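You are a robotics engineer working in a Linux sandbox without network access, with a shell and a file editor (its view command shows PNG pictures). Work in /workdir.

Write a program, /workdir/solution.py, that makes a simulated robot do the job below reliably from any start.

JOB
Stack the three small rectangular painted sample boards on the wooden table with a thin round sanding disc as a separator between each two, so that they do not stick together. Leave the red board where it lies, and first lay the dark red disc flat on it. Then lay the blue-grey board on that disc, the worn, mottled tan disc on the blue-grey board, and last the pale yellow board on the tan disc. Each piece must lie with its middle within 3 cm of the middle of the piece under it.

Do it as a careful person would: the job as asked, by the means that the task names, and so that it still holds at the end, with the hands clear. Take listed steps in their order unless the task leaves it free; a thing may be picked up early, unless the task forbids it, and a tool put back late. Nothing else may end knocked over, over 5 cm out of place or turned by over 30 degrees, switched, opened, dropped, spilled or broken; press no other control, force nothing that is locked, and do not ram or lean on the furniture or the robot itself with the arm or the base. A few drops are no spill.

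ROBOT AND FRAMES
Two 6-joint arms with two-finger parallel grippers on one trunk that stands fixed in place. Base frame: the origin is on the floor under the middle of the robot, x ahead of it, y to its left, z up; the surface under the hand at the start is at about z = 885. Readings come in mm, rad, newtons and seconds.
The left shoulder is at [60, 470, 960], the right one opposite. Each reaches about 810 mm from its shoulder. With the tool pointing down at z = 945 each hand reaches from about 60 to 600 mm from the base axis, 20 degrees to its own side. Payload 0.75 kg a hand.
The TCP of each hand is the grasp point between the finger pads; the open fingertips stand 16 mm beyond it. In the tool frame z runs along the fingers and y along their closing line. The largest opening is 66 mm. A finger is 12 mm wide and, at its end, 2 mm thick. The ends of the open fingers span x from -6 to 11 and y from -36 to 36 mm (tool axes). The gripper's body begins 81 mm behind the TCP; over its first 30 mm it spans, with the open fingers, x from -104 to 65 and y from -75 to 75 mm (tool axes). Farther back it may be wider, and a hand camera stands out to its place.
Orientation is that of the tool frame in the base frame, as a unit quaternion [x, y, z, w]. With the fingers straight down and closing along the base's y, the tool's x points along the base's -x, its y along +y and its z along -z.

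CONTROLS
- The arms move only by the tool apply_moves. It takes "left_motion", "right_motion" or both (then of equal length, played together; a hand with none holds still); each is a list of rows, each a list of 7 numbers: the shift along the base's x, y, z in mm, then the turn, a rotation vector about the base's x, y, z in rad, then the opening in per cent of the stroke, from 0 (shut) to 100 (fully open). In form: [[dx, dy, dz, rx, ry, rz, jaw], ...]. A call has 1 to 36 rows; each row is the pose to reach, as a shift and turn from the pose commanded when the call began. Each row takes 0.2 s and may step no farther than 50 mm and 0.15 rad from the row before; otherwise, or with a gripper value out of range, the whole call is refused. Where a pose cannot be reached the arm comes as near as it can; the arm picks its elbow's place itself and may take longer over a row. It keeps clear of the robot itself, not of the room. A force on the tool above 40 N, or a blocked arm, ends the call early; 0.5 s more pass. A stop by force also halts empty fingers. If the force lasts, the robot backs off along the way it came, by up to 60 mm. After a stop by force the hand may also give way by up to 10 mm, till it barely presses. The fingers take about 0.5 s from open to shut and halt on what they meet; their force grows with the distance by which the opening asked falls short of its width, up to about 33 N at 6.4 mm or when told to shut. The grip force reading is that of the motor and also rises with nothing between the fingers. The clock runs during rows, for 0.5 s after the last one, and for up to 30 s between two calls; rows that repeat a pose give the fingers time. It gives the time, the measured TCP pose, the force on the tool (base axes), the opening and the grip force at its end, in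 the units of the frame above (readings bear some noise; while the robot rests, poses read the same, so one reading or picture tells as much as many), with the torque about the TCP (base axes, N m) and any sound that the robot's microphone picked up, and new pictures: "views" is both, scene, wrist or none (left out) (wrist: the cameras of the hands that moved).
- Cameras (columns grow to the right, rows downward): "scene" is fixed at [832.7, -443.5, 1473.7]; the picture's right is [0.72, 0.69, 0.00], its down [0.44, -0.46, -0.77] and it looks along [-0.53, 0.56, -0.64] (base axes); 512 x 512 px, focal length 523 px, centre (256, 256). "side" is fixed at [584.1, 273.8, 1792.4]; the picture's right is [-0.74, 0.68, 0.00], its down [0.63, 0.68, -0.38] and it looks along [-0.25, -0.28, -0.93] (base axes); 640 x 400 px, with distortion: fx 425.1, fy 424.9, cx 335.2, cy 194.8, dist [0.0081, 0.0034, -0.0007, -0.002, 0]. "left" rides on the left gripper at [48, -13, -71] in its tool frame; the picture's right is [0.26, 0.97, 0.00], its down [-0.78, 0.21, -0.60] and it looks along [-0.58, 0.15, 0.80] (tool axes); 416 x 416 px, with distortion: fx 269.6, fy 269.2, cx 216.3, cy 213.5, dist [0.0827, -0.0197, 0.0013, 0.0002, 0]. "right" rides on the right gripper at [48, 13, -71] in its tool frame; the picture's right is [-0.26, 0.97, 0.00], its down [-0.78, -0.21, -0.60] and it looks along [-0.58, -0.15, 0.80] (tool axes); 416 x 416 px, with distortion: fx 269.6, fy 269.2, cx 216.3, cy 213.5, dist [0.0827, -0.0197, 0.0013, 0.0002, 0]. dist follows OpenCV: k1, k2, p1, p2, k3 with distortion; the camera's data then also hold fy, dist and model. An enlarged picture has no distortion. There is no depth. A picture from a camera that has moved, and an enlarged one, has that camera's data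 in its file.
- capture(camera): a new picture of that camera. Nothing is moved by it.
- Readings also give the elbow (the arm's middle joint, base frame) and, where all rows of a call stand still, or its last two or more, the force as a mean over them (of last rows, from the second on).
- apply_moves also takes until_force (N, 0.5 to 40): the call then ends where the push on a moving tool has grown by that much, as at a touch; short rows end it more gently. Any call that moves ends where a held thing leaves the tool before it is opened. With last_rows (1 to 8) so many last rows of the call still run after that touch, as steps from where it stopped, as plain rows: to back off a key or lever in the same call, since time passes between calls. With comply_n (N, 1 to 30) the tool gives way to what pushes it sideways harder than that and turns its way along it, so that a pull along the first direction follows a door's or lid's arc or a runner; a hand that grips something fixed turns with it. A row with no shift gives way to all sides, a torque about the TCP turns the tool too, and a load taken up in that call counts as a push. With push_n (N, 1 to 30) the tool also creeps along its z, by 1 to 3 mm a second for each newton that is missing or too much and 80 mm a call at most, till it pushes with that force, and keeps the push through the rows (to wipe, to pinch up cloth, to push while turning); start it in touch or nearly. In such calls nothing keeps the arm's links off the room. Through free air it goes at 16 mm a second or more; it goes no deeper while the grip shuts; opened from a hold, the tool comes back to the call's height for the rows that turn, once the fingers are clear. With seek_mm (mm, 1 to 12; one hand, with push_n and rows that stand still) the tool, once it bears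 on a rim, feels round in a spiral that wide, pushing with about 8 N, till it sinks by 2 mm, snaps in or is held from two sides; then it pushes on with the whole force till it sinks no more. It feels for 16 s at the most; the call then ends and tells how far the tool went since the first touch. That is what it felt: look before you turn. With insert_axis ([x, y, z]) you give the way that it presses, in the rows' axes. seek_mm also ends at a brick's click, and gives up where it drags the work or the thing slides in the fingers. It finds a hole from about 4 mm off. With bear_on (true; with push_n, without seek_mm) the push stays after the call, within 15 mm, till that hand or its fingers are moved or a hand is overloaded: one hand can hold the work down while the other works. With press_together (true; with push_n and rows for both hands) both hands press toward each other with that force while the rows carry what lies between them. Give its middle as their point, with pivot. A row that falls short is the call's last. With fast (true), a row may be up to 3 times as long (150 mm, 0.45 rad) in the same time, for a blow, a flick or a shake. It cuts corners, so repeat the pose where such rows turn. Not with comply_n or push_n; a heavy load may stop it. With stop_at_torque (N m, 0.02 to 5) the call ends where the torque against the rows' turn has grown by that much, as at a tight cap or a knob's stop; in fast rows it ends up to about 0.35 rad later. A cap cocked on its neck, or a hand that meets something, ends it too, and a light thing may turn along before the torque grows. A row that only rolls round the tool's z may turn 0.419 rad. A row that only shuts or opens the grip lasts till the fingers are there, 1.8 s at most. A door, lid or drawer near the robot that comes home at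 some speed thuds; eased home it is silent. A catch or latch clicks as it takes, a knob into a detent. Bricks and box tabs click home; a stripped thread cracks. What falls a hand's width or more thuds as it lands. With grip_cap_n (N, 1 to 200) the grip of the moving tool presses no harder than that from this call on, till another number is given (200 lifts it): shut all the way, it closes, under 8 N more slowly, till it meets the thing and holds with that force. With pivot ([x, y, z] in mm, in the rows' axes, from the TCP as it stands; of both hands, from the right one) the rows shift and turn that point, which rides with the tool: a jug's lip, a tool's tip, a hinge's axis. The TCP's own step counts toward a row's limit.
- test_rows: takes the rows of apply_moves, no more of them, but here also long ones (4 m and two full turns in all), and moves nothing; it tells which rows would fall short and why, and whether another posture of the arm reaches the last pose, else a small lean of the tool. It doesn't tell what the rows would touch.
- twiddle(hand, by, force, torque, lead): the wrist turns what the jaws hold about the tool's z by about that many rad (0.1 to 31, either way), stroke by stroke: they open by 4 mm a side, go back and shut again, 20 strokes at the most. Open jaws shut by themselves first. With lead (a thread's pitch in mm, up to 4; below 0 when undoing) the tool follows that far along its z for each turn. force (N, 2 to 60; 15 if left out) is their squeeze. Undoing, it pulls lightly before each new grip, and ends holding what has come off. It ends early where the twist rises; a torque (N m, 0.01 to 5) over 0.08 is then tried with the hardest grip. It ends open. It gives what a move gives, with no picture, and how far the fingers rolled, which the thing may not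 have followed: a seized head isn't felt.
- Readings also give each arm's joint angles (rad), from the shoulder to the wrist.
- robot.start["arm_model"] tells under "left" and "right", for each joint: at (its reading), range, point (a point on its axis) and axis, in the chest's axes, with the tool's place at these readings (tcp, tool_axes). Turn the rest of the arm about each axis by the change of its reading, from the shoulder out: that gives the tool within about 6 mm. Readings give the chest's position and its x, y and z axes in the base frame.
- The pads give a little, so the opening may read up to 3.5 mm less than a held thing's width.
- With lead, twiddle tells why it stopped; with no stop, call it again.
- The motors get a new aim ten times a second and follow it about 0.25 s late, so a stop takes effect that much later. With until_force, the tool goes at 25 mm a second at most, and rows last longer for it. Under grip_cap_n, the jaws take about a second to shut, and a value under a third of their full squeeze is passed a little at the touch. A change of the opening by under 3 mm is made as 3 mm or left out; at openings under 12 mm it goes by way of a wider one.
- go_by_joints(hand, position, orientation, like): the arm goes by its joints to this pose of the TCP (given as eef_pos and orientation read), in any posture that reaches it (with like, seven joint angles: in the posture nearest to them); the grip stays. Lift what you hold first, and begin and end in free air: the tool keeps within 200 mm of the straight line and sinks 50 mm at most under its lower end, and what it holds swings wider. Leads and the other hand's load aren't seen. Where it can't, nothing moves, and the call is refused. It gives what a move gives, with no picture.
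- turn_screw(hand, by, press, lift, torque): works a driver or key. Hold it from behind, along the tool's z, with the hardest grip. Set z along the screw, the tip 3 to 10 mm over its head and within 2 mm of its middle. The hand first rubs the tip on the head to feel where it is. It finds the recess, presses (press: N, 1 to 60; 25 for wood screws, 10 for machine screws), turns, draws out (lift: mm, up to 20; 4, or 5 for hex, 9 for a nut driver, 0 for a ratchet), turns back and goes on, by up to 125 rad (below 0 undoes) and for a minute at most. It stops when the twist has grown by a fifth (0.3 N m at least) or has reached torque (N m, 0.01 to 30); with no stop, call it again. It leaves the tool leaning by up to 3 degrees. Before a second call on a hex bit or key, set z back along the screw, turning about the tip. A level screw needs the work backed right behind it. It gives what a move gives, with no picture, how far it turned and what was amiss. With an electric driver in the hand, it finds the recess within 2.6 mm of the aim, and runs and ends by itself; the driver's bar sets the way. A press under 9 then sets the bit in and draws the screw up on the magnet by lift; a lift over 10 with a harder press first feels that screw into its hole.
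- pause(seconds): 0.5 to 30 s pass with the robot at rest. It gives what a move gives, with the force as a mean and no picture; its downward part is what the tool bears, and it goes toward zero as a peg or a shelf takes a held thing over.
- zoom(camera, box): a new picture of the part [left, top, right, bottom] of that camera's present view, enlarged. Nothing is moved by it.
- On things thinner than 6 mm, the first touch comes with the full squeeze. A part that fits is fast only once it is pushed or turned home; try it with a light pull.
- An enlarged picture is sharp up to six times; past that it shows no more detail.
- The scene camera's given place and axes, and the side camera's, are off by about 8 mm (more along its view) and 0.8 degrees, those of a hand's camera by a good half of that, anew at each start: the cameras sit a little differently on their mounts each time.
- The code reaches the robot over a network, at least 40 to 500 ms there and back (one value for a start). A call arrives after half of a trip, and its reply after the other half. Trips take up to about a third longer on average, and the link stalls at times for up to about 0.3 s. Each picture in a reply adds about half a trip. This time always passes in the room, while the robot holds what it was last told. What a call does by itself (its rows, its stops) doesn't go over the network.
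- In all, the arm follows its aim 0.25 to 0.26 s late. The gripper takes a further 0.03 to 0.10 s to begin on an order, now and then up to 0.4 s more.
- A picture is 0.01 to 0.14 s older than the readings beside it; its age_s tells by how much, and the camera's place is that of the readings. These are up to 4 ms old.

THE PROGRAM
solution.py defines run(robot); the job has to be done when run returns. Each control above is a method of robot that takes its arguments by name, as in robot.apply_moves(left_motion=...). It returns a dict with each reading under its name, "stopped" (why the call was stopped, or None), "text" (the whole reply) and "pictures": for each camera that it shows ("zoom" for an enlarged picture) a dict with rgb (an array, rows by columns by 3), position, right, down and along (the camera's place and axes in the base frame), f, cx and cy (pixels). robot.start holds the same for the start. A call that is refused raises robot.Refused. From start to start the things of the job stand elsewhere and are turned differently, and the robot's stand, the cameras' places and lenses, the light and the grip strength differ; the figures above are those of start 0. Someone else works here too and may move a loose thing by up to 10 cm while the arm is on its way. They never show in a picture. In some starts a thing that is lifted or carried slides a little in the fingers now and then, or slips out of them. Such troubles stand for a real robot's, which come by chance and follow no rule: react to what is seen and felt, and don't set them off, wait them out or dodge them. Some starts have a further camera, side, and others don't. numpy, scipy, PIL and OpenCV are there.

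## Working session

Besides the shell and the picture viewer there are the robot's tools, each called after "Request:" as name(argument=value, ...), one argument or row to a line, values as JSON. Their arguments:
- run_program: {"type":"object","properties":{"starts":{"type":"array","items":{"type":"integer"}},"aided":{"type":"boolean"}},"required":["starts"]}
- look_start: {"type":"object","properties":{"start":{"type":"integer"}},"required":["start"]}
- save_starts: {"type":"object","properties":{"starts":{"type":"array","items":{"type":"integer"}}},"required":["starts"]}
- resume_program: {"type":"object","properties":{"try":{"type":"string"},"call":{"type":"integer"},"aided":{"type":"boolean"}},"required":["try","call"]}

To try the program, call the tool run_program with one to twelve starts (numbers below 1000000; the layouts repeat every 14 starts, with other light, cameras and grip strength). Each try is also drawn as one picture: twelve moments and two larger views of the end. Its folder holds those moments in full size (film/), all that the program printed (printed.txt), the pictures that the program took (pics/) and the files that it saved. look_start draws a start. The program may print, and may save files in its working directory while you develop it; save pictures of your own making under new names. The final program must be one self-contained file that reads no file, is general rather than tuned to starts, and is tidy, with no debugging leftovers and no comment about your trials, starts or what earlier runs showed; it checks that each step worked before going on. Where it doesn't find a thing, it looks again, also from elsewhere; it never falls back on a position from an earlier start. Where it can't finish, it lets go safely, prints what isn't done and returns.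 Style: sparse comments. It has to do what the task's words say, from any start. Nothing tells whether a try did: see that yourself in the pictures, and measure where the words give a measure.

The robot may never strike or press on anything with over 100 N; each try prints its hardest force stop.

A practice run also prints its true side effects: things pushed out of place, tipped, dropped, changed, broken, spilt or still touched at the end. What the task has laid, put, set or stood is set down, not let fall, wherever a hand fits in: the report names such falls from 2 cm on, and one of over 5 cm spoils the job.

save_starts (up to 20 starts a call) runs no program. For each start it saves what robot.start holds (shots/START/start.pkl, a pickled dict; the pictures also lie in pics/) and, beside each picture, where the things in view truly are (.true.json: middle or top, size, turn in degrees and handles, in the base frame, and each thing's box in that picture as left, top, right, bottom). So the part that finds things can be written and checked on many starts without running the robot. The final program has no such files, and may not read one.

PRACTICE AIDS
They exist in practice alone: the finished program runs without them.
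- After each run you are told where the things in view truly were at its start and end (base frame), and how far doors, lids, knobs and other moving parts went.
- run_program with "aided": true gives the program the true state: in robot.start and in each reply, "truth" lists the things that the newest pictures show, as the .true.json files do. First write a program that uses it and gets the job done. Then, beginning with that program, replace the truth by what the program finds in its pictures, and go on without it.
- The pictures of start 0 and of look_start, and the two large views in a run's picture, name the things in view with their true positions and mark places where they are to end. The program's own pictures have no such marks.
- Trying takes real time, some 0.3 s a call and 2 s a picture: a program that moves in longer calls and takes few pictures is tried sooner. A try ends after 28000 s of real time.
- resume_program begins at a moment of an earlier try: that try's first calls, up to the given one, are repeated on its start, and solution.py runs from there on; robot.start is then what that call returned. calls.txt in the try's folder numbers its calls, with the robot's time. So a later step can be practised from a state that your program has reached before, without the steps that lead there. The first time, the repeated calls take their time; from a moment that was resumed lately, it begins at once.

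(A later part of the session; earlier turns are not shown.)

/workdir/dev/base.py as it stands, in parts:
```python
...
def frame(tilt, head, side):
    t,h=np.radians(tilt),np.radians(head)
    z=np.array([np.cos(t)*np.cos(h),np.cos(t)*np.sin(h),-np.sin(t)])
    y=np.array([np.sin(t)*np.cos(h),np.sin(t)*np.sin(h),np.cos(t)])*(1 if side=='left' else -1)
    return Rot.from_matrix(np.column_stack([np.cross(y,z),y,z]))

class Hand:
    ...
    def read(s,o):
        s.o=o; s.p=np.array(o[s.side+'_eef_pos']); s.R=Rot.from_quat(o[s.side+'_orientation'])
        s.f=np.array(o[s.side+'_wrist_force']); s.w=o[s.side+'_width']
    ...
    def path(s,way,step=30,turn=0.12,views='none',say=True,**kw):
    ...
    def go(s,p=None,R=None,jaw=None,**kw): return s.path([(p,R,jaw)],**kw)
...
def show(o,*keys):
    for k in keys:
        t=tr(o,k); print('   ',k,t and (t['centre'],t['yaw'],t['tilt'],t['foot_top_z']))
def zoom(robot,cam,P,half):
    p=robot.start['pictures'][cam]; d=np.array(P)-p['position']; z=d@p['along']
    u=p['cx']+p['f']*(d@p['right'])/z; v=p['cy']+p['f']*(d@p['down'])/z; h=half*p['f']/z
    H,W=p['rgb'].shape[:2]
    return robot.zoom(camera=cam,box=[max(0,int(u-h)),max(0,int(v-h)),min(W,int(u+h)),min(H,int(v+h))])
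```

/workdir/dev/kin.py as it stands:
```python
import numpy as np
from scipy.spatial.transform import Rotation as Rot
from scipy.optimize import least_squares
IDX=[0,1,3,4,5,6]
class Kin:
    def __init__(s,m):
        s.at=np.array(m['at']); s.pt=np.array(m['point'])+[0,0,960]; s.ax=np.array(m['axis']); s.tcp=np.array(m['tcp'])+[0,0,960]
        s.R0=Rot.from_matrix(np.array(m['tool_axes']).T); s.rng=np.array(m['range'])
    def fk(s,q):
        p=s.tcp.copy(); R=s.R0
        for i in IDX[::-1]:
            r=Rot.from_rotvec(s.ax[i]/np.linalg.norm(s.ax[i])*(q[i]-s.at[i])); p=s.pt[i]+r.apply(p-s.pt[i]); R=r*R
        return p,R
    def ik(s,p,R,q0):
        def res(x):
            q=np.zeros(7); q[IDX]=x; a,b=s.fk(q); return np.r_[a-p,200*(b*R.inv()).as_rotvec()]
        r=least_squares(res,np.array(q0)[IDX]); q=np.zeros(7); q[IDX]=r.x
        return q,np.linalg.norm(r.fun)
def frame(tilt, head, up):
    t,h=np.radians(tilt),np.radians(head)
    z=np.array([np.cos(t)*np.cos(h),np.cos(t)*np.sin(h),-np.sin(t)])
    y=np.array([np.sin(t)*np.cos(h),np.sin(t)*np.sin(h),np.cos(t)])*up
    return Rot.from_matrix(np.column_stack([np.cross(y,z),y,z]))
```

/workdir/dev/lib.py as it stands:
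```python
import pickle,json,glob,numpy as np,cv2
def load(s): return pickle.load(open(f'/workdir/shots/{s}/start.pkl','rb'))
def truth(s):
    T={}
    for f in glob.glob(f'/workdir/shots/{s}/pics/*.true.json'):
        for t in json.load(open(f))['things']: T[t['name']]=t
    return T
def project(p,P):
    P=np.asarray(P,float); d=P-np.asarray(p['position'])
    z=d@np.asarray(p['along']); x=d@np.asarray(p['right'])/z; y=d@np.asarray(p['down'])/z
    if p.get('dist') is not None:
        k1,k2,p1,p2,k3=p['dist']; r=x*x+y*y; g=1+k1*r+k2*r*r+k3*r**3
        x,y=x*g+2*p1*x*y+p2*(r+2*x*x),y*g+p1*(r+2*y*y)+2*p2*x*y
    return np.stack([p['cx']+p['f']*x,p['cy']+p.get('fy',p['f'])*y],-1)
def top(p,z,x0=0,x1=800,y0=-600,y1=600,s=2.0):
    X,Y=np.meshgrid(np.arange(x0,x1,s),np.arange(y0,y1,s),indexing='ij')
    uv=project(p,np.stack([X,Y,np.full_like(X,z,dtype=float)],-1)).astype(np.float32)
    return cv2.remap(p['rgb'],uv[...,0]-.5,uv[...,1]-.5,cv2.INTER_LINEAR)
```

Request:
run_program(
  starts=[0],
  aided=true,
)

```text
start 0: the program ran to its end; ended at 27 s after 28 calls; force stops 0; side effects: none; picture: runs/003_start0/film.png
truly, at the start (base frame, mm): new sanding disc middle [383.0, 225.0, 886.0], turned 127.0 degrees; brick sample board middle [448.0, 45.0, 888.0], turned 110.0 degrees; slate sample board middle [557.0, 254.0, 888.0], turned 90.0 degrees; used sanding disc middle [390.0, -120.0, 886.0], turned 90.0 degrees; straw sample board middle [554.0, -136.0, 888.0], turned 90.0 degrees
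truly, at the end (base frame, mm): new sanding disc middle [279.0, 227.0, 886.0], turned 127.0 degrees; brick sample board middle [448.0, 45.0, 888.0], turned 110.0 degrees; slate sample board middle [557.0, 254.0, 888.0], turned 90.0 degrees; used sanding disc middle [390.0, -120.0, 886.0], turned 90.0 degrees; straw sample board middle [554.0, -136.0, 888.0], turned 90.0 degrees
2.7 
t=10.1 l p=[375.5 225.2 915.9] dp=[-0.7  0.2  7.4] dR=[-0.4  1.3 -0.1] f=[ 0.8 -1.4  6.8] w=0.0 g=22.4 
t=11.2 l p=[375.4 225.3 913.1] dp=[-0.8  0.3  7.6] dR=[-0.3  1.3 -0.1] f=[ 0.6 -0.7  6.1] w=0.0 g=22.5 
t=12.2 l p=[375.5 225.3 910.2] dp=[-0.7  0.3  7.7] dR=[-0.4  1.3 -0. ] f=[-0.8 -0.5  6.5] w=0.0 g=22.9 
t=13.2 l p=[375.4 225.1 907.2] dp=[-0.8  0.1  7.7] dR=[-0.4  1.3 -0. ] f=[ 0.  -1.1  6.8] w=0.0 g=22.6 
t=14.2 l p=[375.5 224.9 904.9] dp=[-0.7 -0.1  8.4] dR=[-0.4  1.3 -0. ] f=[0.7 0.2 6.7] w=0.0 g=22.6 
t=15.2 l p=[376.  224.8 903.9] dp=[-0.2 -0.2 10.4] dR=[-0.7  1.  -0.1] f=[-0.2 -1.  10.1] w=0.0 g=22.9 
t=16.2 l p=[376.9 224.3 903.7] dp=[ 0.7 -0.7 13.2] dR=[-0.8  0.7 -0.1] f=[-0.6 -0.5 14. ] w=0.0 g=22.8 
t=17.2 l p=[377.8 223.7 903.5] dp=[ 1.6 -1.3 16. ] dR=[-1.   0.3 -0.2] f=[-2.2  0.  17.5] w=0.0 g=22.9 
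t=18.2 l p=[378.5 223.3 903.5] dp=[ 2.3 -1.7 19. ] dR=[-1.3  0.  -0.2] f=[-3.5  2.2 21.3] w=0.0 g=23.1 
t=19.7 l p=[354.8 222.4 903.7] dp=[12.6 -2.6 19.2] dR=[-1.5 -1.2 -0.9] f=[15.8 -5.5 16. ] w=0.0 g=22.9 
    new ([362.0, 222.0, 886.0], 127.0, 0, [885.0, 887.0])
t=21.2 l p=[320.6 221.  903.9] dp=[12.4 -4.  19.4] dR=[-1.6 -1.2 -1.1] f=[16.6 -5.6 16.4] w=0.0 g=23.0 
    new ([327.0, 221.0, 886.0], 127.0, 0, [885.0, 887.0])
t=22.7 l p=[286.7 219.9 904.4] dp=[12.5 -5.1 19.9] dR=[-1.8 -1.2 -1.2] f=[16.5 -8.3 19.1] w=0.0 g=22.9 
    new ([293.0, 220.0, 886.0], 127.0, 0, [885.0, 887.0])
t=24.3 l p=[272.2 228.5 929.5] dp=[-2.   3.5 -5. ] dR=[ 1.3  2.  -0. ] f=[ 1.8 -0.9 -9.9] w=0.0 g=23.6 
    new ([279.0, 227.0, 886.0], 127.0, 0, [885.0, 887.0])
t=26.2 l p=[230.  225.3 967. ] dp=[0.  0.3 7. ] dR=[-0.7  1.7 -0.3] f=[ 2.1 -0.1  5.7] w=65.5 g=0.0 
30 every row is in reach
25 every row is in reach
20 every row is in reach
15 every row is in reach
10 left hand would fall short: row 1 (row 1: the arm would meet the robot's body; short by 3.0 mm and 0.017 rad; no clear posture reaches the last pose from here; it does with the tool turned by [0.0, 0.262, 0.0] rad about the base axes)
5 left hand would fall short: row 1 (row 1: the arm would meet the robot's body; short by 7.0 mm and 0.035 rad; no clear posture reaches the last pose from here; it does with the tool turned by [0.0, 0.262, 0.0] rad about the base axes)
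0 left hand would fall short: row 1 (row 1: the arm would meet the robot's body; short by 12.0 mm and 0.087 rad; no clear posture reaches the last pose from here; it does with the tool turned by [0.0, 0.262, 0.0] rad about the base axes)
```

```bash
cd /workdir; cat $(ls -d runs/* | tail -1)/printed.txt | cut -c1-260
```

```text
t=3.4 l p=[ 332.5  196.7 1033.7] dp=[ 2.5 -3.3 -6.3] dR=[0.9 2.3 0.5] f=[ 12.1 -13.2   2.4] w=66.1 g=0.1 
t=4.8 l p=[375.4 225.4 947.1] dp=[-0.8  0.4 -3.4] dR=[0.8 3.  0.2] f=[ 9.8 -9.3 -0.7] w=66.1 g=0.0 
[{'name': 'new sanding disc', 'centre': [383.0, 225.0, 886.0], 'size': [128.0, 128.0, 2.0], 'yaw': 127.0, 'tilt': 0, 'foot_top_z': [885.0, 887.0]}, {'name': 'brick sample board', 'centre': [448.0, 45.0, 888.0], 'size': [85.0, 125.0, 6.0], 'yaw': 110.0, 'tilt':
t=6.1 l p=[375.5 225.  928.7] dp=[-0.7  0.   8.2] dR=[-0.4  1.3  0.1] f=[ 1.2 -0.5  6.7] w=0.0 g=22.8 
t=7.2 l p=[375.4 224.8 925.2] dp=[-0.8 -0.2  7.7] dR=[-0.4  1.3 -0. ] f=[-0.2 -0.4  6.4] w=0.0 g=22.7 
t=8.1 l p=[375.5 225.  922.9] dp=[-0.7  0.   8.4] dR=[-0.4  1.3 -0. ] f=[ 0.4 -0.5  7.2] w=0.0 g=23.3 
t=9.1 l p=[375.6 224.9 919.3] dp=[-0.6 -0.1  7.8] dR=[-0.4  1.3 -0. ] f=[ 0.  -0.7  6.3] w=0.0 g=22.7 
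t=10.1 l p=[375.5 225.2 915.9] dp=[-0.7  0.2  7.4] dR=[-0.4  1.3 -0.1] f=[ 0.8 -1.4  6.8] w=0.0 g=22.4 
t=11.2 l p=[375.4 225.3 913.1] dp=[-0.8  0.3  7.6] dR=[-0.3  1.3 -0.1] f=[ 0.6 -0.7  6.1] w=0.0 g=22.5 
t=12.2 l p=[375.5 225.3 910.2] dp=[-0.7  0.3  7.7] dR=[-0.4  1.3 -0. ] f=[-0.8 -0.5  6.5] w=0.0 g=22.9 
t=13.2 l p=[375.4 225.1 907.2] dp=[-0.8  0.1  7.7] dR=[-0.4  1.3 -0. ] f=[ 0.  -1.1  6.8] w=0.0 g=22.6 
t=14.2 l p=[375.5 224.9 904.9] dp=[-0.7 -0.1  8.4] dR=[-0.4  1.3 -0. ] f=[0.7 0.2 6.7] w=0.0 g=22.6 
t=15.2 l p=[376.  224.8 903.9] dp=[-0.2 -0.2 10.4] dR=[-0.7  1.  -0.1] f=[-0.2 -1.  10.1] w=0.0 g=22.9 
t=16.2 l p=[376.9 224.3 903.7] dp=[ 0.7 -0.7 13.2] dR=[-0.8  0.7 -0.1] f=[-0.6 -0.5 14. ] w=0.0 g=22.8 
t=17.2 l p=[377.8 223.7 903.5] dp=[ 1.6 -1.3 16. ] dR=[-1.   0.3 -0.2] f=[-2.2  0.  17.5] w=0.0 g=22.9 
t=18.2 l p=[378.5 223.3 903.5] dp=[ 2.3 -1.7 19. ] dR=[-1.3  0.  -0.2] f=[-3.5  2.2 21.3] w=0.0 g=23.1 
t=19.7 l p=[354.8 222.4 903.7] dp=[12.6 -2.6 19.2] dR=[-1.5 -1.2 -0.9] f=[15.8 -5.5 16. ] w=0.0 g=22.9 
    new ([362.0, 222.0, 886.0], 127.0, 0, [885.0, 887.0])
t=21.2 l p=[320.6 221.  903.9] dp=[12.4 -4.  19.4] dR=[-1.6 -1.2 -1.1] f=[16.6 -5.6 16.4] w=0.0 g=23.0 
    new ([327.0, 221.0, 886.0], 127.0, 0, [885.0, 887.0])
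t=22.7 l p=[286.7 219.9 904.4] dp=[12.5 -5.1 19.9] dR=[-1.8 -1.2 -1.2] f=[16.5 -8.3 19.1] w=0.0 g=22.9 
    new ([293.0, 220.0, 886.0], 127.0, 0, [885.0, 887.0])
t=24.3 l p=[272.2 228.5 929.5] dp=[-2.   3.5 -5. ] dR=[ 1.3  2.  -0. ] f=[ 1.8 -0.9 -9.9] w=0.0 g=23.6 
    new ([279.0, 227.0, 886.0], 127.0, 0, [885.0, 887.0])
t=26.2 l p=[230.  225.3 967. ] dp=[0.  0.3 7. ] dR=[-0.7  1.7 -0.3] f=[ 2.1 -0.1  5.7] w=65.5 g=0.0 
30 every row is in reach
25 every row is in reach
20 every row is in reach
15 every row is in reach
10 left hand would fall short: row 1 (row 1: the arm would meet the robot's body; short by 3.0 mm and 0.017 rad; no clear posture reaches the last pose from here; it does with the tool turned by [0.0, 0.262, 0.0] rad about the base axes)
5 left hand would fall short: row 1 (row 1: the arm would meet the robot's body; short by 7.0 mm and 0.035 rad; no clear posture reaches the last pose from here; it does with the tool turned by [0.0, 0.262, 0.0] rad about the base axes)
0 left hand would fall short: row 1 (row 1: the arm would meet the robot's body; short by 12.0 mm and 0.087 rad; no clear posture reaches the last pose from here; it does with the tool turned by [0.0, 0.262, 0.0] rad about the base axes)
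```

```bash
cd /workdir; tail -12 runs/003_start0/calls.txt; cat dev/base.py > solution.py; cat >> solution.py <<'E'
def run(robot):
    L=Hand(robot,'left'); L.cp=np.array([230,225,960.]); L.cR=frame(30,0,'left')
    c=np.array([279,227,886.]); th=25; d=22; n=128
    R=frame(th,0,'left'); z=R.apply([0,0,1]); up=R.apply([0,1,0])
    F=c+[n/2,0,5]
    G=F-z*(n-d+16)
    E=c-[n/2,0,0]
    low=E+z*(d-16)+up*8
    L.go(low-z*50+[0,0,10],R,views='wrist')
    o=L.path([(low-z*25,None,None),(low,None,None)],step=10,views='both'); show(o,'new')
    zoom(robot,'scene',c,100)
    o=L.go(G,step=8,views='wrist'); show(o,'new')
    o=L.path([(None,None,j) for j in (80,60,40,20,0,0,0)],views='wrist'); show(o,'new')
    zoom(robot,'scene',c,100)
    o=L.go(L.cp+[0,0,40],step=15,views='both'); show(o,'new')
    B=np.array([448,45,892.]); th=33
    R=frame(th,0,'left'); z=R.apply([0,0,1]); up=R.apply([0,1,0])
    F=B+[n/2,0,0]
    G=F-z*(n-d+16)
    o=L.go(G+[0,0,30],R,step=20,views='both'); show(o,'new')
    o=L.go(G-[0,0,5],R,step=8,views='both'); show(o,'new','brick')
    zoom(robot,'scene',B,100)
    way=[]
    for a,j in ((30,20),(26,40),(22,60),(18,80),(14,100),(10,100),(6,100)):
        t=33+(33-a)*0.45; R=frame(t,0,'left'); z=R.apply([0,0,1]); up=R.apply([0,1,0])
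        E=F+n*np.array([-np.cos(np.radians(a)),0,np.sin(np.radians(a))])
        way.append((E+z*(d-8-16)+up*j*0.33-[0,0,5],R,j))
    o=L.path(way[:3],step=5,views='wrist'); show(o,'new')
    o=L.path(way[3:],step=5,views='wrist'); show(o,'new')
    zoom(robot,'scene',B,100)
    o=L.go(L.cp-[35,0,0],step=5,views='wrist'); show(o,'new','brick')
    o=L.go(L.cp-[20,0,-60],views='both'); show(o,'new','brick')
E
cat > dev/sheet.py <<'E'
import sys,glob,cv2,numpy as np,os
# usage: sheet.py run_prefix [pattern ...] -> view/a.png
run=sorted(glob.glob(f'/workdir/runs/{sys.argv[1]}*'))[-1] if sys.argv[1]!='last' else sorted(glob.glob('/workdir/runs/*'))[-1]
size=int(os.environ.get('S',384)); cols=int(os.environ.get('C',4))
fs=[]
for pat in sys.argv[2:]: fs+=sorted(glob.glob(f'{run}/{pat}' if '/' in pat else f'{run}/pics/{pat}.png'))
ims=[]
for f in fs:
    im=cv2.imread(f); k=size/max(im.shape[:2]); im=cv2.resize(im,None,fx=k,fy=k,interpolation=cv2.INTER_AREA)
    im=(255*(im/255.)**0.75).astype(np.uint8)
    im=np.pad(im,((0,size-im.shape[0]),(0,size-im.shape[1]),(0,0))); cv2.putText(im,os.path.basename(f)[:-4],(4,14),0,.5,(0,255,0),1); ims.append(im)
while len(ims)%cols: ims.append(np.zeros_like(ims[0]))
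cv2.imwrite('/workdir/view/a.png',np.vstack([np.hstack(ims[i:i+cols]) for i in range(0,len(ims),cols)]))
E
```

```text
17 19.7 s apply_moves
18 21.2 s apply_moves
19 22.7 s apply_moves
20 24.3 s apply_moves
21 26.2 s apply_moves
22 26.3 s test_rows
23 26.4 s test_rows
24 26.5 s test_rows
25 26.6 s test_rows
26 26.7 s test_rows
27 26.8 s test_rows
28 26.9 s test_rows
```

Request:
resume_program(
  try="003_start0",
  call=21,
  aided=true,
)

```text
start 0: the program crashed; ended at 30 s after 2 calls; force stops 0; side effects: none; picture: runs/004_start0/film.png
truly, at the start (base frame, mm): new sanding disc middle [383.0, 225.0, 886.0], turned 127.0 degrees; brick sample board middle [448.0, 45.0, 888.0], turned 110.0 degrees; slate sample board middle [557.0, 254.0, 888.0], turned 90.0 degrees; used sanding disc middle [390.0, -120.0, 886.0], turned 90.0 degrees; straw sample board middle [554.0, -136.0, 888.0], turned 90.0 degrees
truly, at the end (base frame, mm): new sanding disc middle [279.0, 227.0, 886.0], turned 127.0 degrees; brick sample board middle [448.0, 45.0, 888.0], turned 110.0 degrees; slate sample board middle [557.0, 254.0, 888.0], turned 90.0 degrees; used sanding disc middle [390.0, -120.0, 886.0], turned 90.0 degrees; straw sample board middle [554.0, -136.0, 888.0], turned 90.0 degrees
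t=27.5 l p=[178.5 226.7 929.6] dp=[-0.  -0.3  7.8] dR=[-0.5  1.3 -0.8] f=[ 2.  -0.6  4.7] w=65.5 g=0.2 
t=29.6 l p=[221.7 226.4 899.3] dp=[-2.1 -0.6  8.6] dR=[-0.4  0.9 -0.6] f=[-2.1 -2.1  6.9] w=65.5 g=0.1 
    new ([279.0, 227.0, 886.0], 127.0, 0, [885.0, 887.0])
Traceback (most recent call last):
  File "solution.py", line 65, in run
    zoom(robot,'scene',c,100)
    ~~~~^^^^^^^^^^^^^^^^^^^^^
  File "solution.py", line 51, in zoom
    p=robot.start['pictures'][cam]; d=np.array(P)-p['position']; z=d@p['along']
      ~~~~~~~~~~~~~~~~~~~~~~~^^^^^
KeyError: 'scene'
```

```bash
cd /workdir; cat $(ls -d runs/* | tail -1)/printed.txt | cut -c1-260; python3 dev/sheet.py last '*left' '*zoom'
```

```text
t=27.5 l p=[178.5 226.7 929.6] dp=[-0.  -0.3  7.8] dR=[-0.5  1.3 -0.8] f=[ 2.  -0.6  4.7] w=65.5 g=0.2 
t=29.6 l p=[221.7 226.4 899.3] dp=[-2.1 -0.6  8.6] dR=[-0.4  0.9 -0.6] f=[-2.1 -2.1  6.9] w=65.5 g=0.1 
    new ([279.0, 227.0, 886.0], 127.0, 0, [885.0, 887.0])
Traceback (most recent call last):
  File "solution.py", line 65, in run
    zoom(robot,'scene',c,100)
    ~~~~^^^^^^^^^^^^^^^^^^^^^
  File "solution.py", line 51, in zoom
    p=robot.start['pictures'][cam]; d=np.array(P)-p['position']; z=d@p['along']
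      ~~~~~~~~~~~~~~~~~~~~~~~^^^^^
KeyError: 'scene'
```

View /workdir/view/a.png

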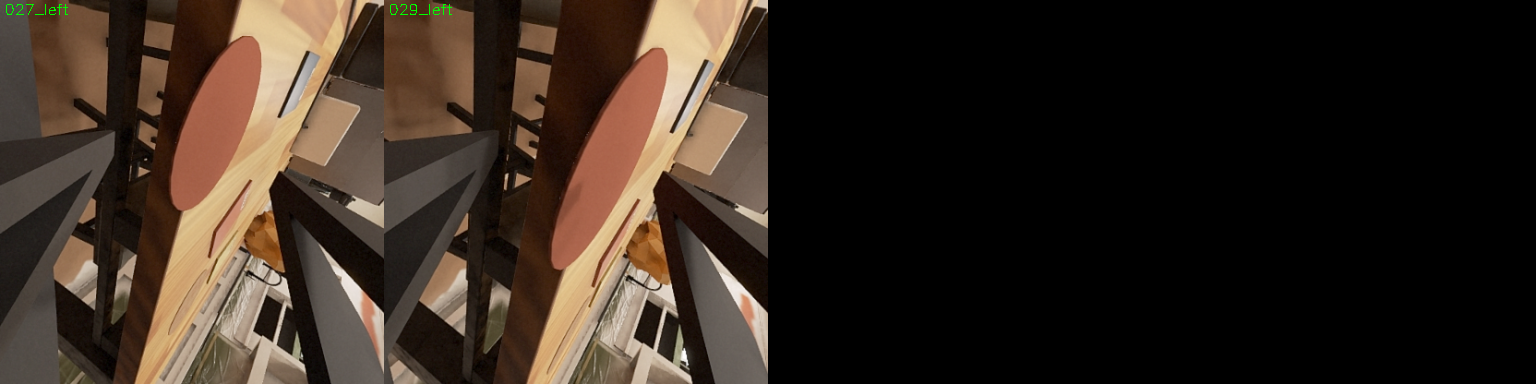

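```bash
cd /workdir; python3 - <<'E'
for f in ('dev/base.py','solution.py'):
    s=open(f).read()
    s=s.replace("    p=robot.start['pictures'][cam]; d=","    if cam not in robot.start['pictures']: robot.start['pictures'][cam]=robot.capture(camera=cam)['pictures'][cam]\n    p=robot.start['pictures'][cam]; d=")
    open(f,'w').write(s)
E
```

```text
(no output)
```

Request:
resume_program(
  try="003_start0",
  call=21,
  aided=true,
)

```text
start 0: the program ran to its end; ended at 48 s after 16 calls; force stops 0; side effects: none; picture: runs/005_start0/film.png
truly, at the start (base frame, mm): new sanding disc middle [383.0, 225.0, 886.0], turned 127.0 degrees; brick sample board middle [448.0, 45.0, 888.0], turned 110.0 degrees; slate sample board middle [557.0, 254.0, 888.0], turned 90.0 degrees; used sanding disc middle [390.0, -120.0, 886.0], turned 90.0 degrees; straw sample board middle [554.0, -136.0, 888.0], turned 90.0 degrees
truly, at the end (base frame, mm): new sanding disc middle [434.0, 33.0, 892.0], turned 125.0 degrees; brick sample board middle [410.0, 46.0, 888.0], turned 110.0 degrees; slate sample board middle [557.0, 254.0, 888.0], turned 90.0 degrees; used sanding disc middle [390.0, -120.0, 886.0], turned 90.0 degrees; straw sample board middle [554.0, -136.0, 888.0], turned 90.0 degrees
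t=27.5 l p=[178.5 226.7 929.6] dp=[-0.  -0.3  7.8] dR=[-0.5  1.3 -0.8] f=[ 2.  -0.6  4.7] w=65.5 g=0.2 
t=29.6 l p=[221.7 226.4 899.3] dp=[-2.1 -0.6  8.6] dR=[-0.4  0.9 -0.6] f=[-2.1 -2.1  6.9] w=65.5 g=0.1 
    new ([279.0, 227.0, 886.0], 127.0, 0, [885.0, 887.0])
t=32.0 l p=[231.1 229.5 941.2] dp=[-1.3  2.5 -1.4] dR=[ 1.5  1.  -0.8] f=[ -0.8  -0.3 -11.2] w=65.5 g=0.1 
    new ([281.0, 226.0, 892.0], 127.0, 6, [882.0, 903.0])
t=34.3 l p=[231.4 229.3 942.4] dp=[-1.   2.3 -0.2] dR=[ 1.4  1.  -0.8] f=[-0.3 -5.9 -2.4] w=1.0 g=32.6 
    new ([295.0, 224.0, 907.0], 125.0, 19, [877.0, 937.0])
t=35.7 l p=[231.1 228.4 980. ] dp=[-1.3  1.4 -2.6] dR=[ 1.5  1.  -0.7] f=[  0.   -0.8 -10.6] w=0.7 g=33.3 
    new ([290.0, 221.0, 933.0], 122.0, 29, [889.0, 978.0])
t=39.1 l p=[406.5  47.6 990.2] dp=[-3.2  2.6  1.8] dR=[ 0.4  1.1 -0.8] f=[-6.1 14.2  0. ] w=0.7 g=33.0 
    new ([463.0, 35.0, 936.0], 118.0, 38, [880.0, 992.0])
t=40.8 l p=[408.1  44.2 959.7] dp=[-1.6 -0.8  6.3] dR=[-0.2  1.1 -0.5] f=[-0.9 -2.2  5.7] w=0.7 g=33.0 
    new ([472.0, 32.0, 917.0], 123.0, 27, [876.0, 957.0])
    brick ([448.0, 45.0, 888.0], 110.0, 0, [885.0, 891.0])
t=42.5 l p=[401.   47.3 947.5] dp=[-2.9  2.3 -4.3] dR=[ 1.   1.5 -0.5] f=[-5.2  9.  -1.6] w=39.5 g=0.0 
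    new ([472.0, 32.0, 892.0], 124.0, 0, [891.0, 893.0])
t=44.4 l p=[404.8  46.7 931.8] dp=[-1.9  1.7  6.7] dR=[-0.   0.6 -0.5] f=[-7.7 10.7  6.4] w=65.5 g=0.1 
    new ([472.0, 32.0, 892.0], 124.0, 0, [891.0, 893.0])
t=46.6 l p=[379.7  45.5 931.6] dp=[8.  0.5 6.5] dR=[ 0.1  0.4 -0.6] f=[ 11.2 -14.2   7. ] w=64.8 g=0.1 
    new ([448.0, 31.0, 892.0], 125.0, 0, [891.0, 893.0])
    brick ([424.0, 44.0, 888.0], 110.0, 0, [885.0, 891.0])
t=47.9 l p=[351.8  46.9 966.4] dp=[  0.1   1.9 -18.7] dR=[ 2.4  2.1 -0.3] f=[ 1.1 -2.1 -8.4] w=66.1 g=0.0 
    new ([434.0, 33.0, 892.0], 125.0, 0, [891.0, 893.0])
    brick ([410.0, 46.0, 888.0], 110.0, 0, [885.0, 891.0])
```

```bash
cd /workdir; python3 dev/sheet.py last '*left' '*zoom'
```

```text
(no output)
```

View /workdir/view/a.png

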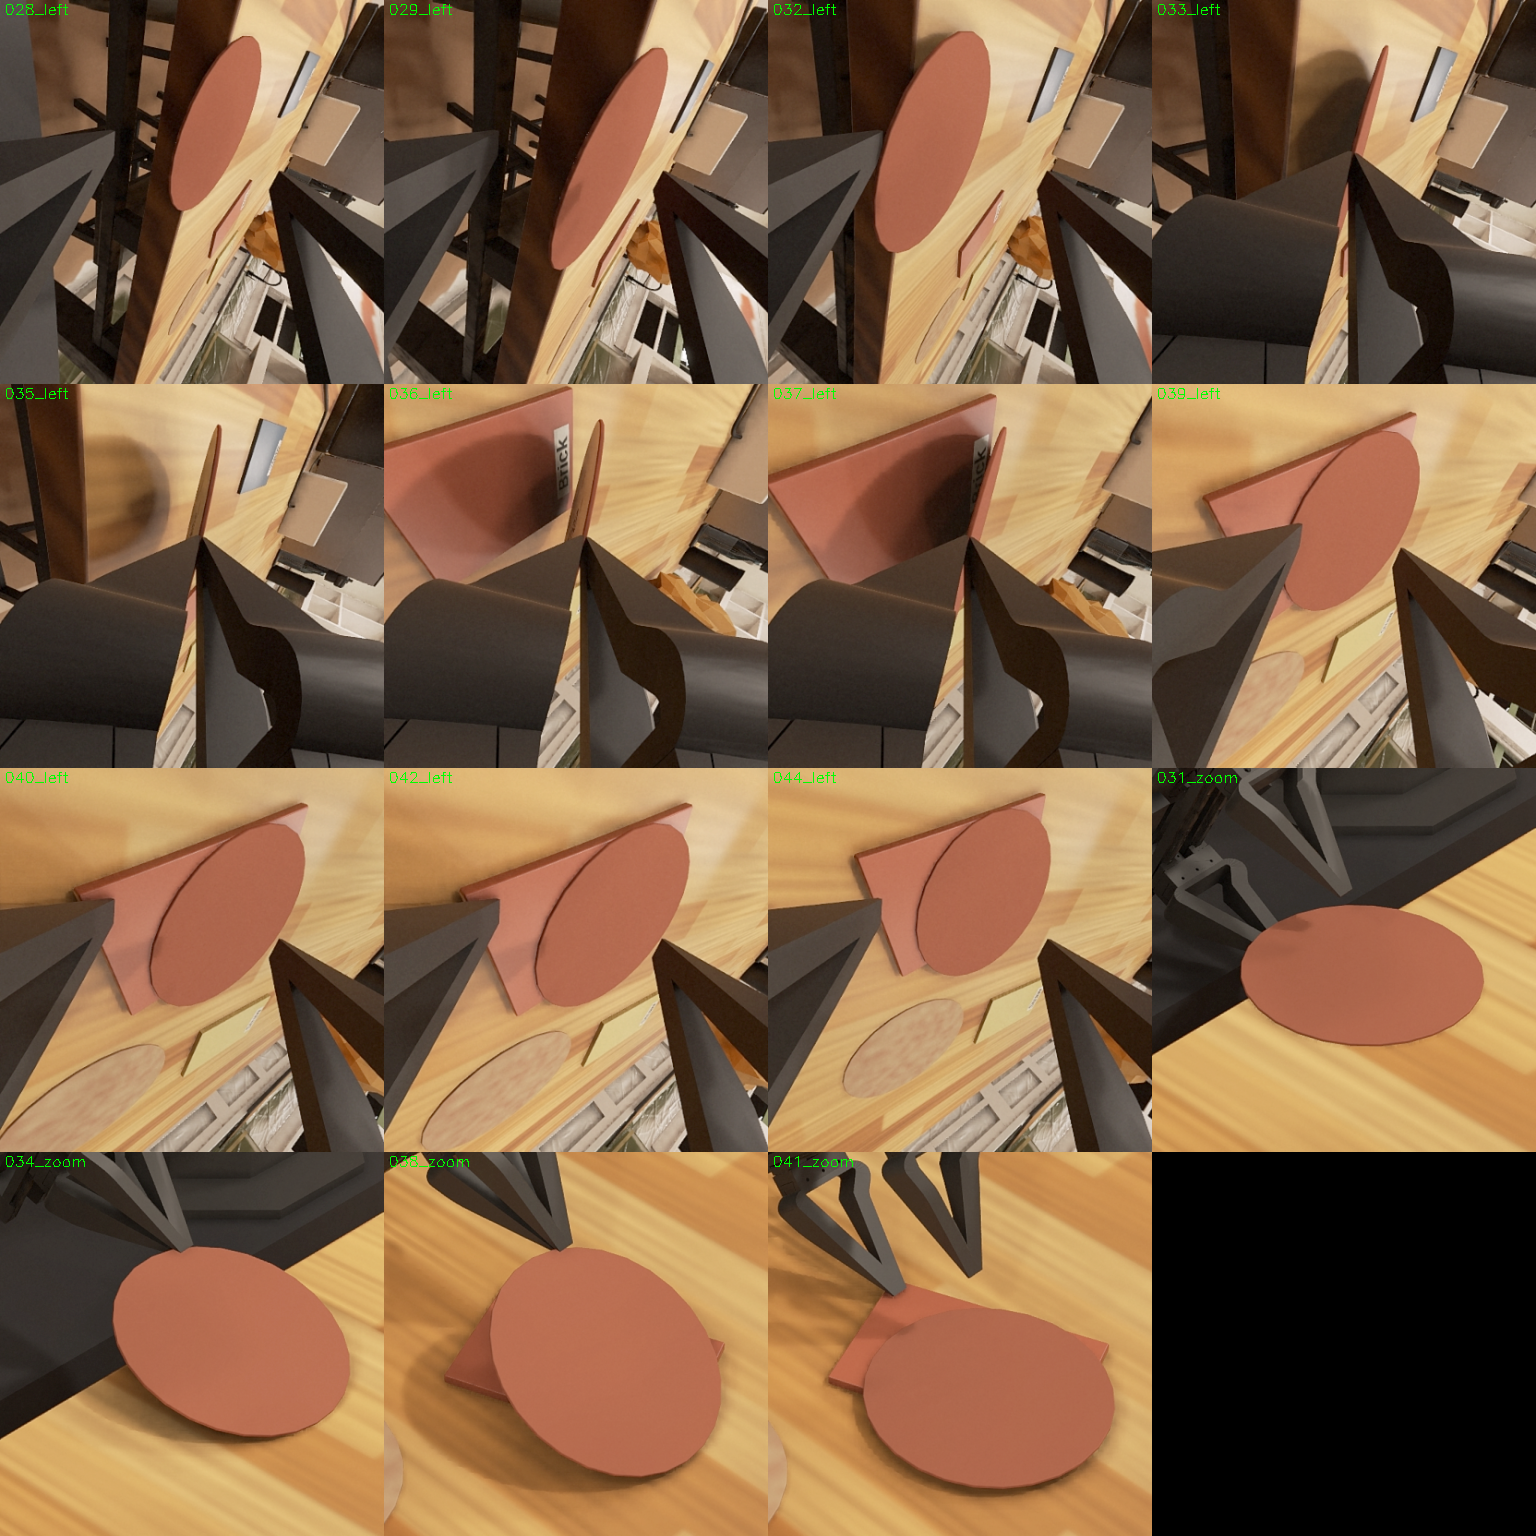

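```bash
cd /workdir
python3 -c "
import sys; sys.path.insert(0,'dev')
from lib import *
np.set_printoptions(precision=3,suppress=True,linewidth=200)
ims=[]
for s in range(14):
    d=load(s)
    for c in ('left','right'):
        im=d['pictures'][c]['rgb'][:,:,::-1]; im=cv2.resize(im,(256,256),interpolation=cv2.INTER_AREA).copy(); cv2.putText(im,f'{s}{c[0]}',(4,14),0,.5,(0,255,0),1); ims.append(im)
    p=d['pictures']; print(s,[ (c,p[c]['rgb'].shape[:2],round(p[c]['f'])) for c in p], p['left'].get('dist'),p['left']['cx'],p['left']['cy'], p['scene']['position'], p['scene'].get('dist'))
    from scipy.spatial.transform import Rotation as Rot
    for c in ('left','right'):
        R=Rot.from_quat(d[c+'_orientation']); print('     ',R.inv().apply(p[c]['position']-d[c+'_eef_pos']),R.inv().apply(p[c]['along']),end='')
    print()
cv2.imwrite('view/a.png',np.vstack([np.hstack(ims[i:i+7]) for i in range(0,28,7)]))
"
```

```text
0 [('scene', (512, 512), 523), ('right', (416, 416), 270), ('left', (416, 416), 270), ('side', (400, 640), 425)] [ 0.083 -0.02   0.001  0.     0.   ] 216.3 213.5 [ 832.7 -443.5 1473.7] None
      [ 48.7   -12.53  -70.811] [-0.577  0.154  0.802]      [ 48.006  11.978 -71.636] [-0.578 -0.152  0.802]
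1 [('scene', (512, 512), 703), ('right', (416, 416), 270), ('left', (416, 416), 270), ('side', (400, 640), 527)] [ 0.083 -0.02   0.001  0.     0.   ] 216.3 213.5 [ 900.6  613.3 1924. ] None
      [ 47.595 -13.431 -70.325] [-0.577  0.155  0.802]      [ 47.647  13.72  -71.733] [-0.579 -0.154  0.801]
2 [('scene', (512, 512), 564), ('right', (416, 416), 270), ('left', (416, 416), 270), ('side', (400, 640), 469)] [ 0.083 -0.02   0.001  0.     0.   ] 216.3 213.5 [ 998.  -189.4 1462.1] None
      [ 49.081 -12.033 -70.311] [-0.576  0.153  0.803]      [ 47.71   11.772 -72.236] [-0.576 -0.154  0.803]
3 [('scene', (512, 512), 531), ('right', (416, 416), 270), ('left', (416, 416), 270), ('side', (400, 640), 546)] [ 0.083 -0.02   0.001  0.     0.   ] 216.3 213.5 [ 729.5 -348.8 1651.8] None
      [ 47.721 -11.838 -70.112] [-0.578  0.155  0.801]      [ 48.934  12.366 -72.283] [-0.577 -0.153  0.803]
4 [('scene', (512, 512), 530), ('right', (416, 416), 270), ('left', (416, 416), 270), ('side', (400, 640), 465)] [ 0.083 -0.02   0.001  0.     0.   ] 216.3 213.5 [ 632.5 -410.3 1678. ] None
      [ 46.882 -12.353 -70.566] [-0.576  0.153  0.803]      [ 48.65   13.02  -71.919] [-0.577 -0.152  0.803]
5 [('scene', (512, 512), 657), ('right', (416, 416), 270), ('left', (416, 416), 270), ('side', (400, 640), 546)] [ 0.083 -0.02   0.001  0.     0.   ] 216.3 213.5 [1025.6   12.8 1528. ] None
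      [ 49.096 -12.835 -70.211] [-0.577  0.155  0.802]      [ 47.519  12.021 -71.803] [-0.576 -0.153  0.803]
6 [('scene', (512, 512), 514), ('right', (416, 416), 270), ('left', (416, 416), 270), ('side', (400, 640), 485)] [ 0.083 -0.02   0.001  0.     0.   ] 216.3 213.5 [ 709.  -389.6 1678.1] None
      [ 47.462 -11.838 -70.12 ] [-0.577  0.153  0.803]      [ 48.905  12.679 -71.738] [-0.578 -0.153  0.802]
7 [('scene', (512, 512), 548), ('right', (416, 416), 270), ('left', (416, 416), 270), ('side', (400, 640), 440)] [ 0.083 -0.02   0.001  0.     0.   ] 216.3 213.5 [ 836.1  372.7 1605.9] None
      [ 48.021 -13.698 -70.154] [-0.576  0.152  0.804]      [ 48.1    13.384 -71.15 ] [-0.576 -0.155  0.803]
8 [('scene', (512, 512), 615), ('right', (416, 416), 270), ('left', (416, 416), 270), ('side', (400, 640), 488)] [ 0.083 -0.02   0.001  0.     0.   ] 216.3 213.5 [ 682.6  648.4 1444.3] None
      [ 48.066 -13.552 -70.585] [-0.575  0.153  0.804]      [ 47.648  13.475 -71.859] [-0.576 -0.153  0.803]
9 [('scene', (512, 512), 574), ('right', (416, 416), 270), ('left', (416, 416), 270), ('side', (400, 640), 546)] [ 0.083 -0.02   0.001  0.     0.   ] 216.3 213.5 [ 853.6  337.1 1629.7] None
      [ 47.595 -13.89  -70.458] [-0.575  0.154  0.803]      [ 47.703  13.421 -71.624] [-0.576 -0.153  0.803]
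10 [('scene', (512, 512), 703), ('right', (416, 416), 270), ('left', (416, 416), 270), ('side', (400, 640), 528)] [ 0.083 -0.02   0.001  0.     0.   ] 216.3 213.5 [1385.3  253.3 1617. ] None
      [ 47.4   -11.788 -70.538] [-0.578  0.152  0.802]      [ 49.006  12.633 -71.963] [-0.577 -0.153  0.802]
11 [('scene', (512, 512), 703), ('right', (416, 416), 270), ('left', (416, 416), 270), ('side', (400, 640), 391)] [ 0.083 -0.02   0.001  0.     0.   ] 216.3 213.5 [ 971.9  349.4 1962.2] None
      [ 47.235 -12.733 -70.028] [-0.577  0.153  0.802]      [ 48.504  13.665 -71.893] [-0.576 -0.153  0.803]
12 [('scene', (512, 512), 571), ('right', (416, 416), 270), ('left', (416, 416), 270), ('side', (400, 640), 447)] [ 0.083 -0.02   0.001  0.     0.   ] 216.3 213.5 [ 946.6  479.8 1468.3] None
      [ 48.596 -13.449 -70.576] [-0.577  0.152  0.803]      [ 47.304  12.833 -71.676] [-0.577 -0.153  0.802]
13 [('scene', (512, 512), 560), ('right', (416, 416), 270), ('left', (416, 416), 270), ('side', (400, 640), 546)] [ 0.083 -0.02   0.001  0.     0.   ] 216.3 213.5 [ 794.9   36.8 1670.4] None
      [ 48.696 -13.515 -70.463] [-0.576  0.154  0.803]      [ 47.448  12.591 -71.605] [-0.577 -0.152  0.802]
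```

View /workdir/view/a.png

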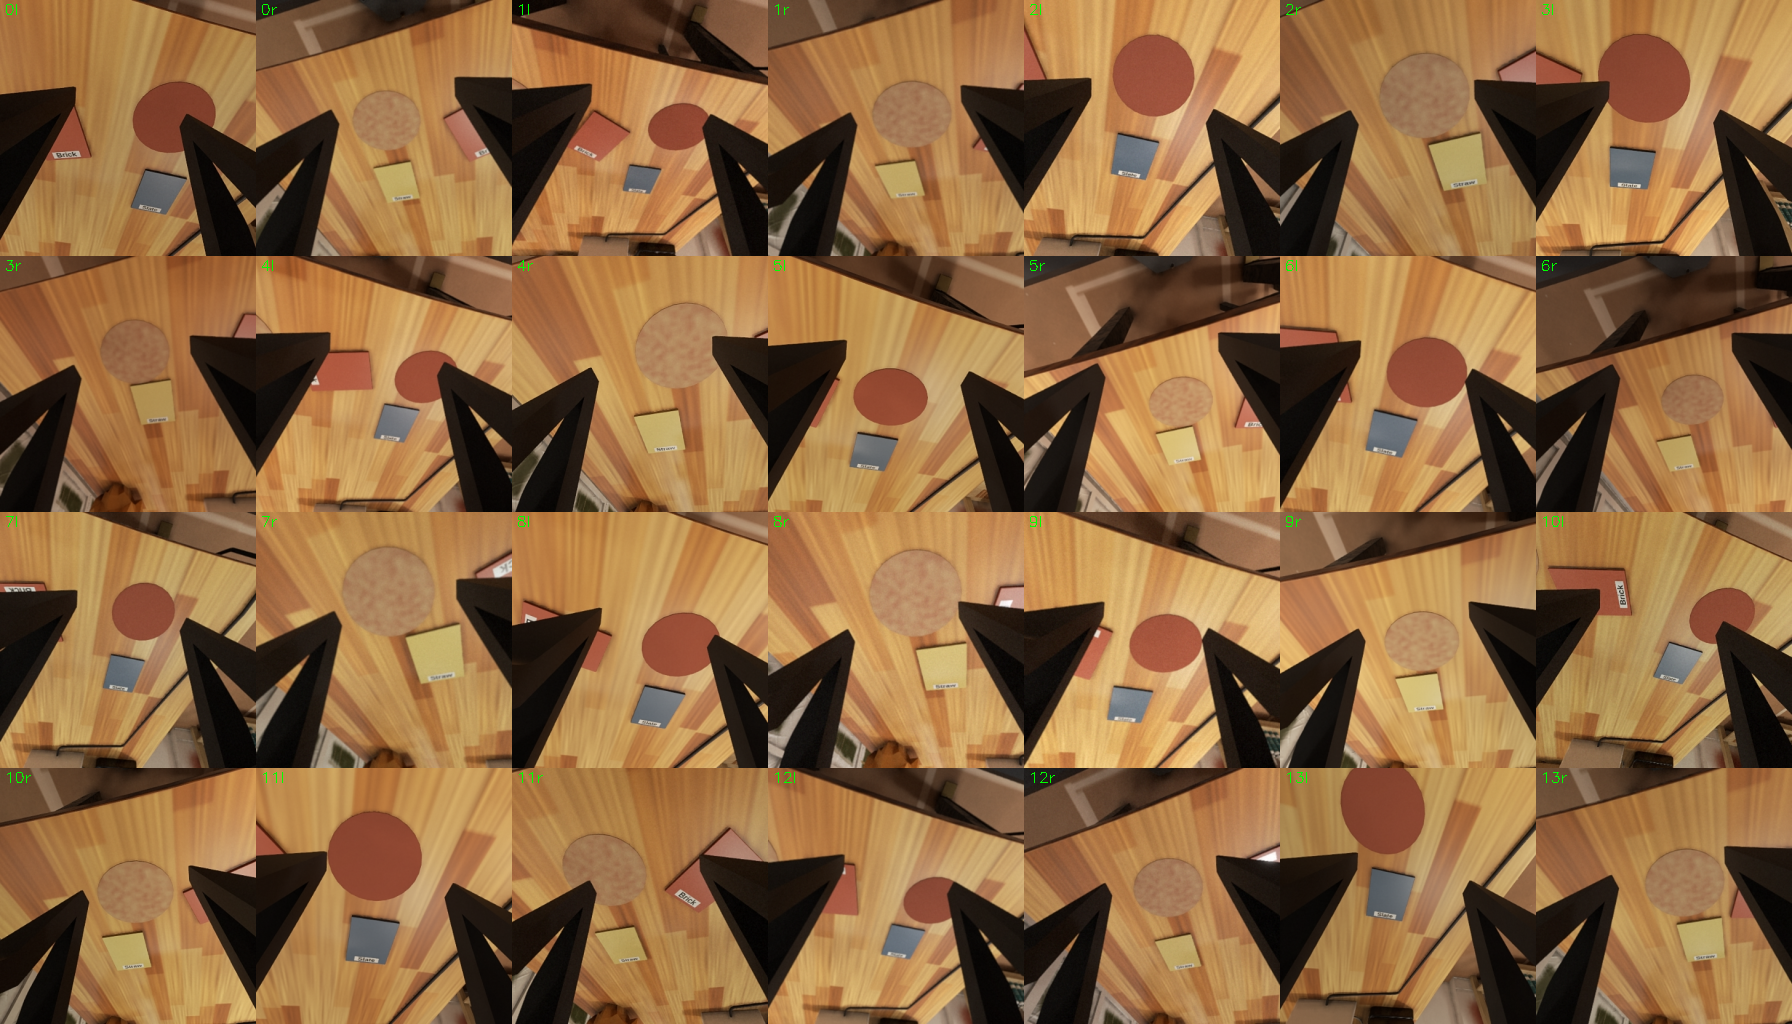

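```bash
cd /workdir; python3 -c "import matplotlib; print(matplotlib.__version__)"; cat > dev/col.py <<'E'
import sys; sys.path.insert(0,'dev')
from lib import *
np.set_printoptions(precision=2,suppress=True,linewidth=200)
def lc(im):
    L=np.log(im.astype(np.float32)+6); return np.stack([L[...,0]-L[...,1],L[...,2]-L[...,1],L.mean(-1)],-1)
cols={'brick':(0,0,255),'new':(255,0,255),'slate':(255,100,0),'used':(0,255,0),'straw':(0,255,255)}
plots=[np.zeros((600,600,3),np.uint8) for _ in range(2)]
for s in range(14):
    d=load(s); T=truth(s)
    for c in ('scene','side'):
        p=d['pictures'][c]; im=cv2.GaussianBlur(top(p,887,300,700,-350,400),(0,0),1.0); F=lc(im)
        X,Y=np.meshgrid(np.arange(300,700,2.),np.arange(-350,400,2.),indexing='ij')
        m=im.max(-1)>70
        for t in T.values(): m&=np.hypot(X-t['centre'][0],Y-t['centre'][1])>100
        w=np.median(F[m],0); out=f'{s:2d} {c:5s} {w} '
        def put(v,col):
            for pl,o in zip(plots,(0*w,w-[.33,-.75,0])):
                u=((v[:,0]-o[0]+.5)*350).astype(int); vv=((0.5-(v[:,1]-o[1]))*350).astype(int); ok=(u>=0)&(u<600)&(vv>=0)&(vv<600); pl[vv[ok],u[ok]]=col
        put(F[m][::40],(130,130,130))
        for n,t in sorted(T.items()):
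            k=np.hypot(X-t['centre'][0],Y-t['centre'][1])<22; put(F[k][::3],cols[n.split()[0]]); out+=f" {n[:3]} {np.median(F[k],0)-w}"
        if c=='scene': print(out)
cv2.imwrite('view/a.png',np.hstack(plots))
E
python3 dev/col.py
```

```text
 0 scene [ 0.31 -0.63  4.93]  bri [ 0.42  0.22 -0.34] new [ 0.36  0.27 -0.42] sla [-0.37  0.67 -0.29] str [-0.15  0.04  0.14] use [-0.02  0.26  0.01]
 1 scene [ 0.33 -0.51  4.89]  bri [ 0.3   0.24 -0.24] new [ 0.3   0.22 -0.39] sla [-0.44  0.62 -0.26] str [-0.19  0.04  0.2 ] use [-0.03  0.21 -0.02]
 2 scene [ 0.35 -0.6   4.71]  bri [ 0.4   0.23 -0.35] new [ 0.33  0.29 -0.37] sla [-0.44  0.7  -0.29] str [-0.17  0.04  0.15] use [-0.03  0.27 -0.  ]
 3 scene [ 0.36 -0.58  4.91]  bri [ 0.41  0.18 -0.37] new [ 0.35  0.21 -0.46] sla [-0.39  0.61 -0.3 ] str [-0.15 -0.01  0.12] use [-0.    0.21 -0.06]
 4 scene [ 0.21 -0.47  4.97]  bri [ 0.42  0.15 -0.36] new [ 0.38  0.17 -0.39] sla [-0.32  0.55 -0.19] str [-0.13 -0.02  0.09] use [ 0.01  0.16 -0.05]
 5 scene [ 0.31 -0.62  4.93]  bri [ 0.4   0.24 -0.27] new [ 0.36  0.28 -0.33] sla [-0.38  0.69 -0.21] str [-0.18  0.09  0.19] use [-0.03  0.27  0.05]
 6 scene [ 0.35 -0.59  4.81]  bri [ 0.37  0.23 -0.23] new [ 0.32  0.26 -0.34] sla [-0.4   0.64 -0.11] str [-0.19  0.04  0.23] use [-0.03  0.25  0.06]
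 7 scene [ 0.27 -0.53  4.85]  bri [ 0.42  0.16 -0.36] new [ 0.36  0.2  -0.4 ] sla [-0.4   0.62 -0.34] str [-0.16  0.05  0.18] use [ 0.01  0.19 -0.01]
 8 scene [ 0.27 -0.55  4.93]  bri [ 0.39  0.2  -0.3 ] new [ 0.36  0.22 -0.34] sla [-0.37  0.62 -0.21] str [-0.15  0.04  0.15] use [-0.01  0.21  0.01]
 9 scene [ 0.24 -0.53  4.99]  bri [ 0.39  0.2  -0.29] new [ 0.37  0.23 -0.38] sla [-0.36  0.62 -0.27] str [-0.14  0.12  0.17] use [ 0.01  0.21 -0.02]
10 scene [ 0.33 -0.65  4.83]  bri [ 0.42  0.22 -0.32] new [ 0.36  0.27 -0.36] sla [-0.39  0.69 -0.27] str [-0.16  0.05  0.15] use [0.   0.26 0.  ]
11 scene [ 0.29 -0.56  4.95]  bri [ 0.39  0.23 -0.28] new [ 0.35  0.24 -0.42] sla [-0.4   0.65 -0.34] str [-0.16  0.08  0.17] use [-0.01  0.23 -0.01]
12 scene [ 0.29 -0.5   4.83]  bri [ 0.36  0.21 -0.3 ] new [ 0.33  0.23 -0.41] sla [-0.42  0.63 -0.29] str [-0.17  0.07  0.17] use [-0.02  0.21 -0.02]
13 scene [ 0.3  -0.59  4.8 ]  bri [ 0.41  0.2  -0.3 ] new [ 0.34  0.24 -0.36] sla [-0.41  0.66 -0.26] str [-0.16  0.02  0.16] use [-0.03  0.24  0.03]Traceback (most recent call last):
  File "<string>", line 1, in <module>
    import matplotlib; print(matplotlib.__version__)
    ^^^^^^^^^^^^^^^^^
ModuleNotFoundError: No module named 'matplotlib'
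```

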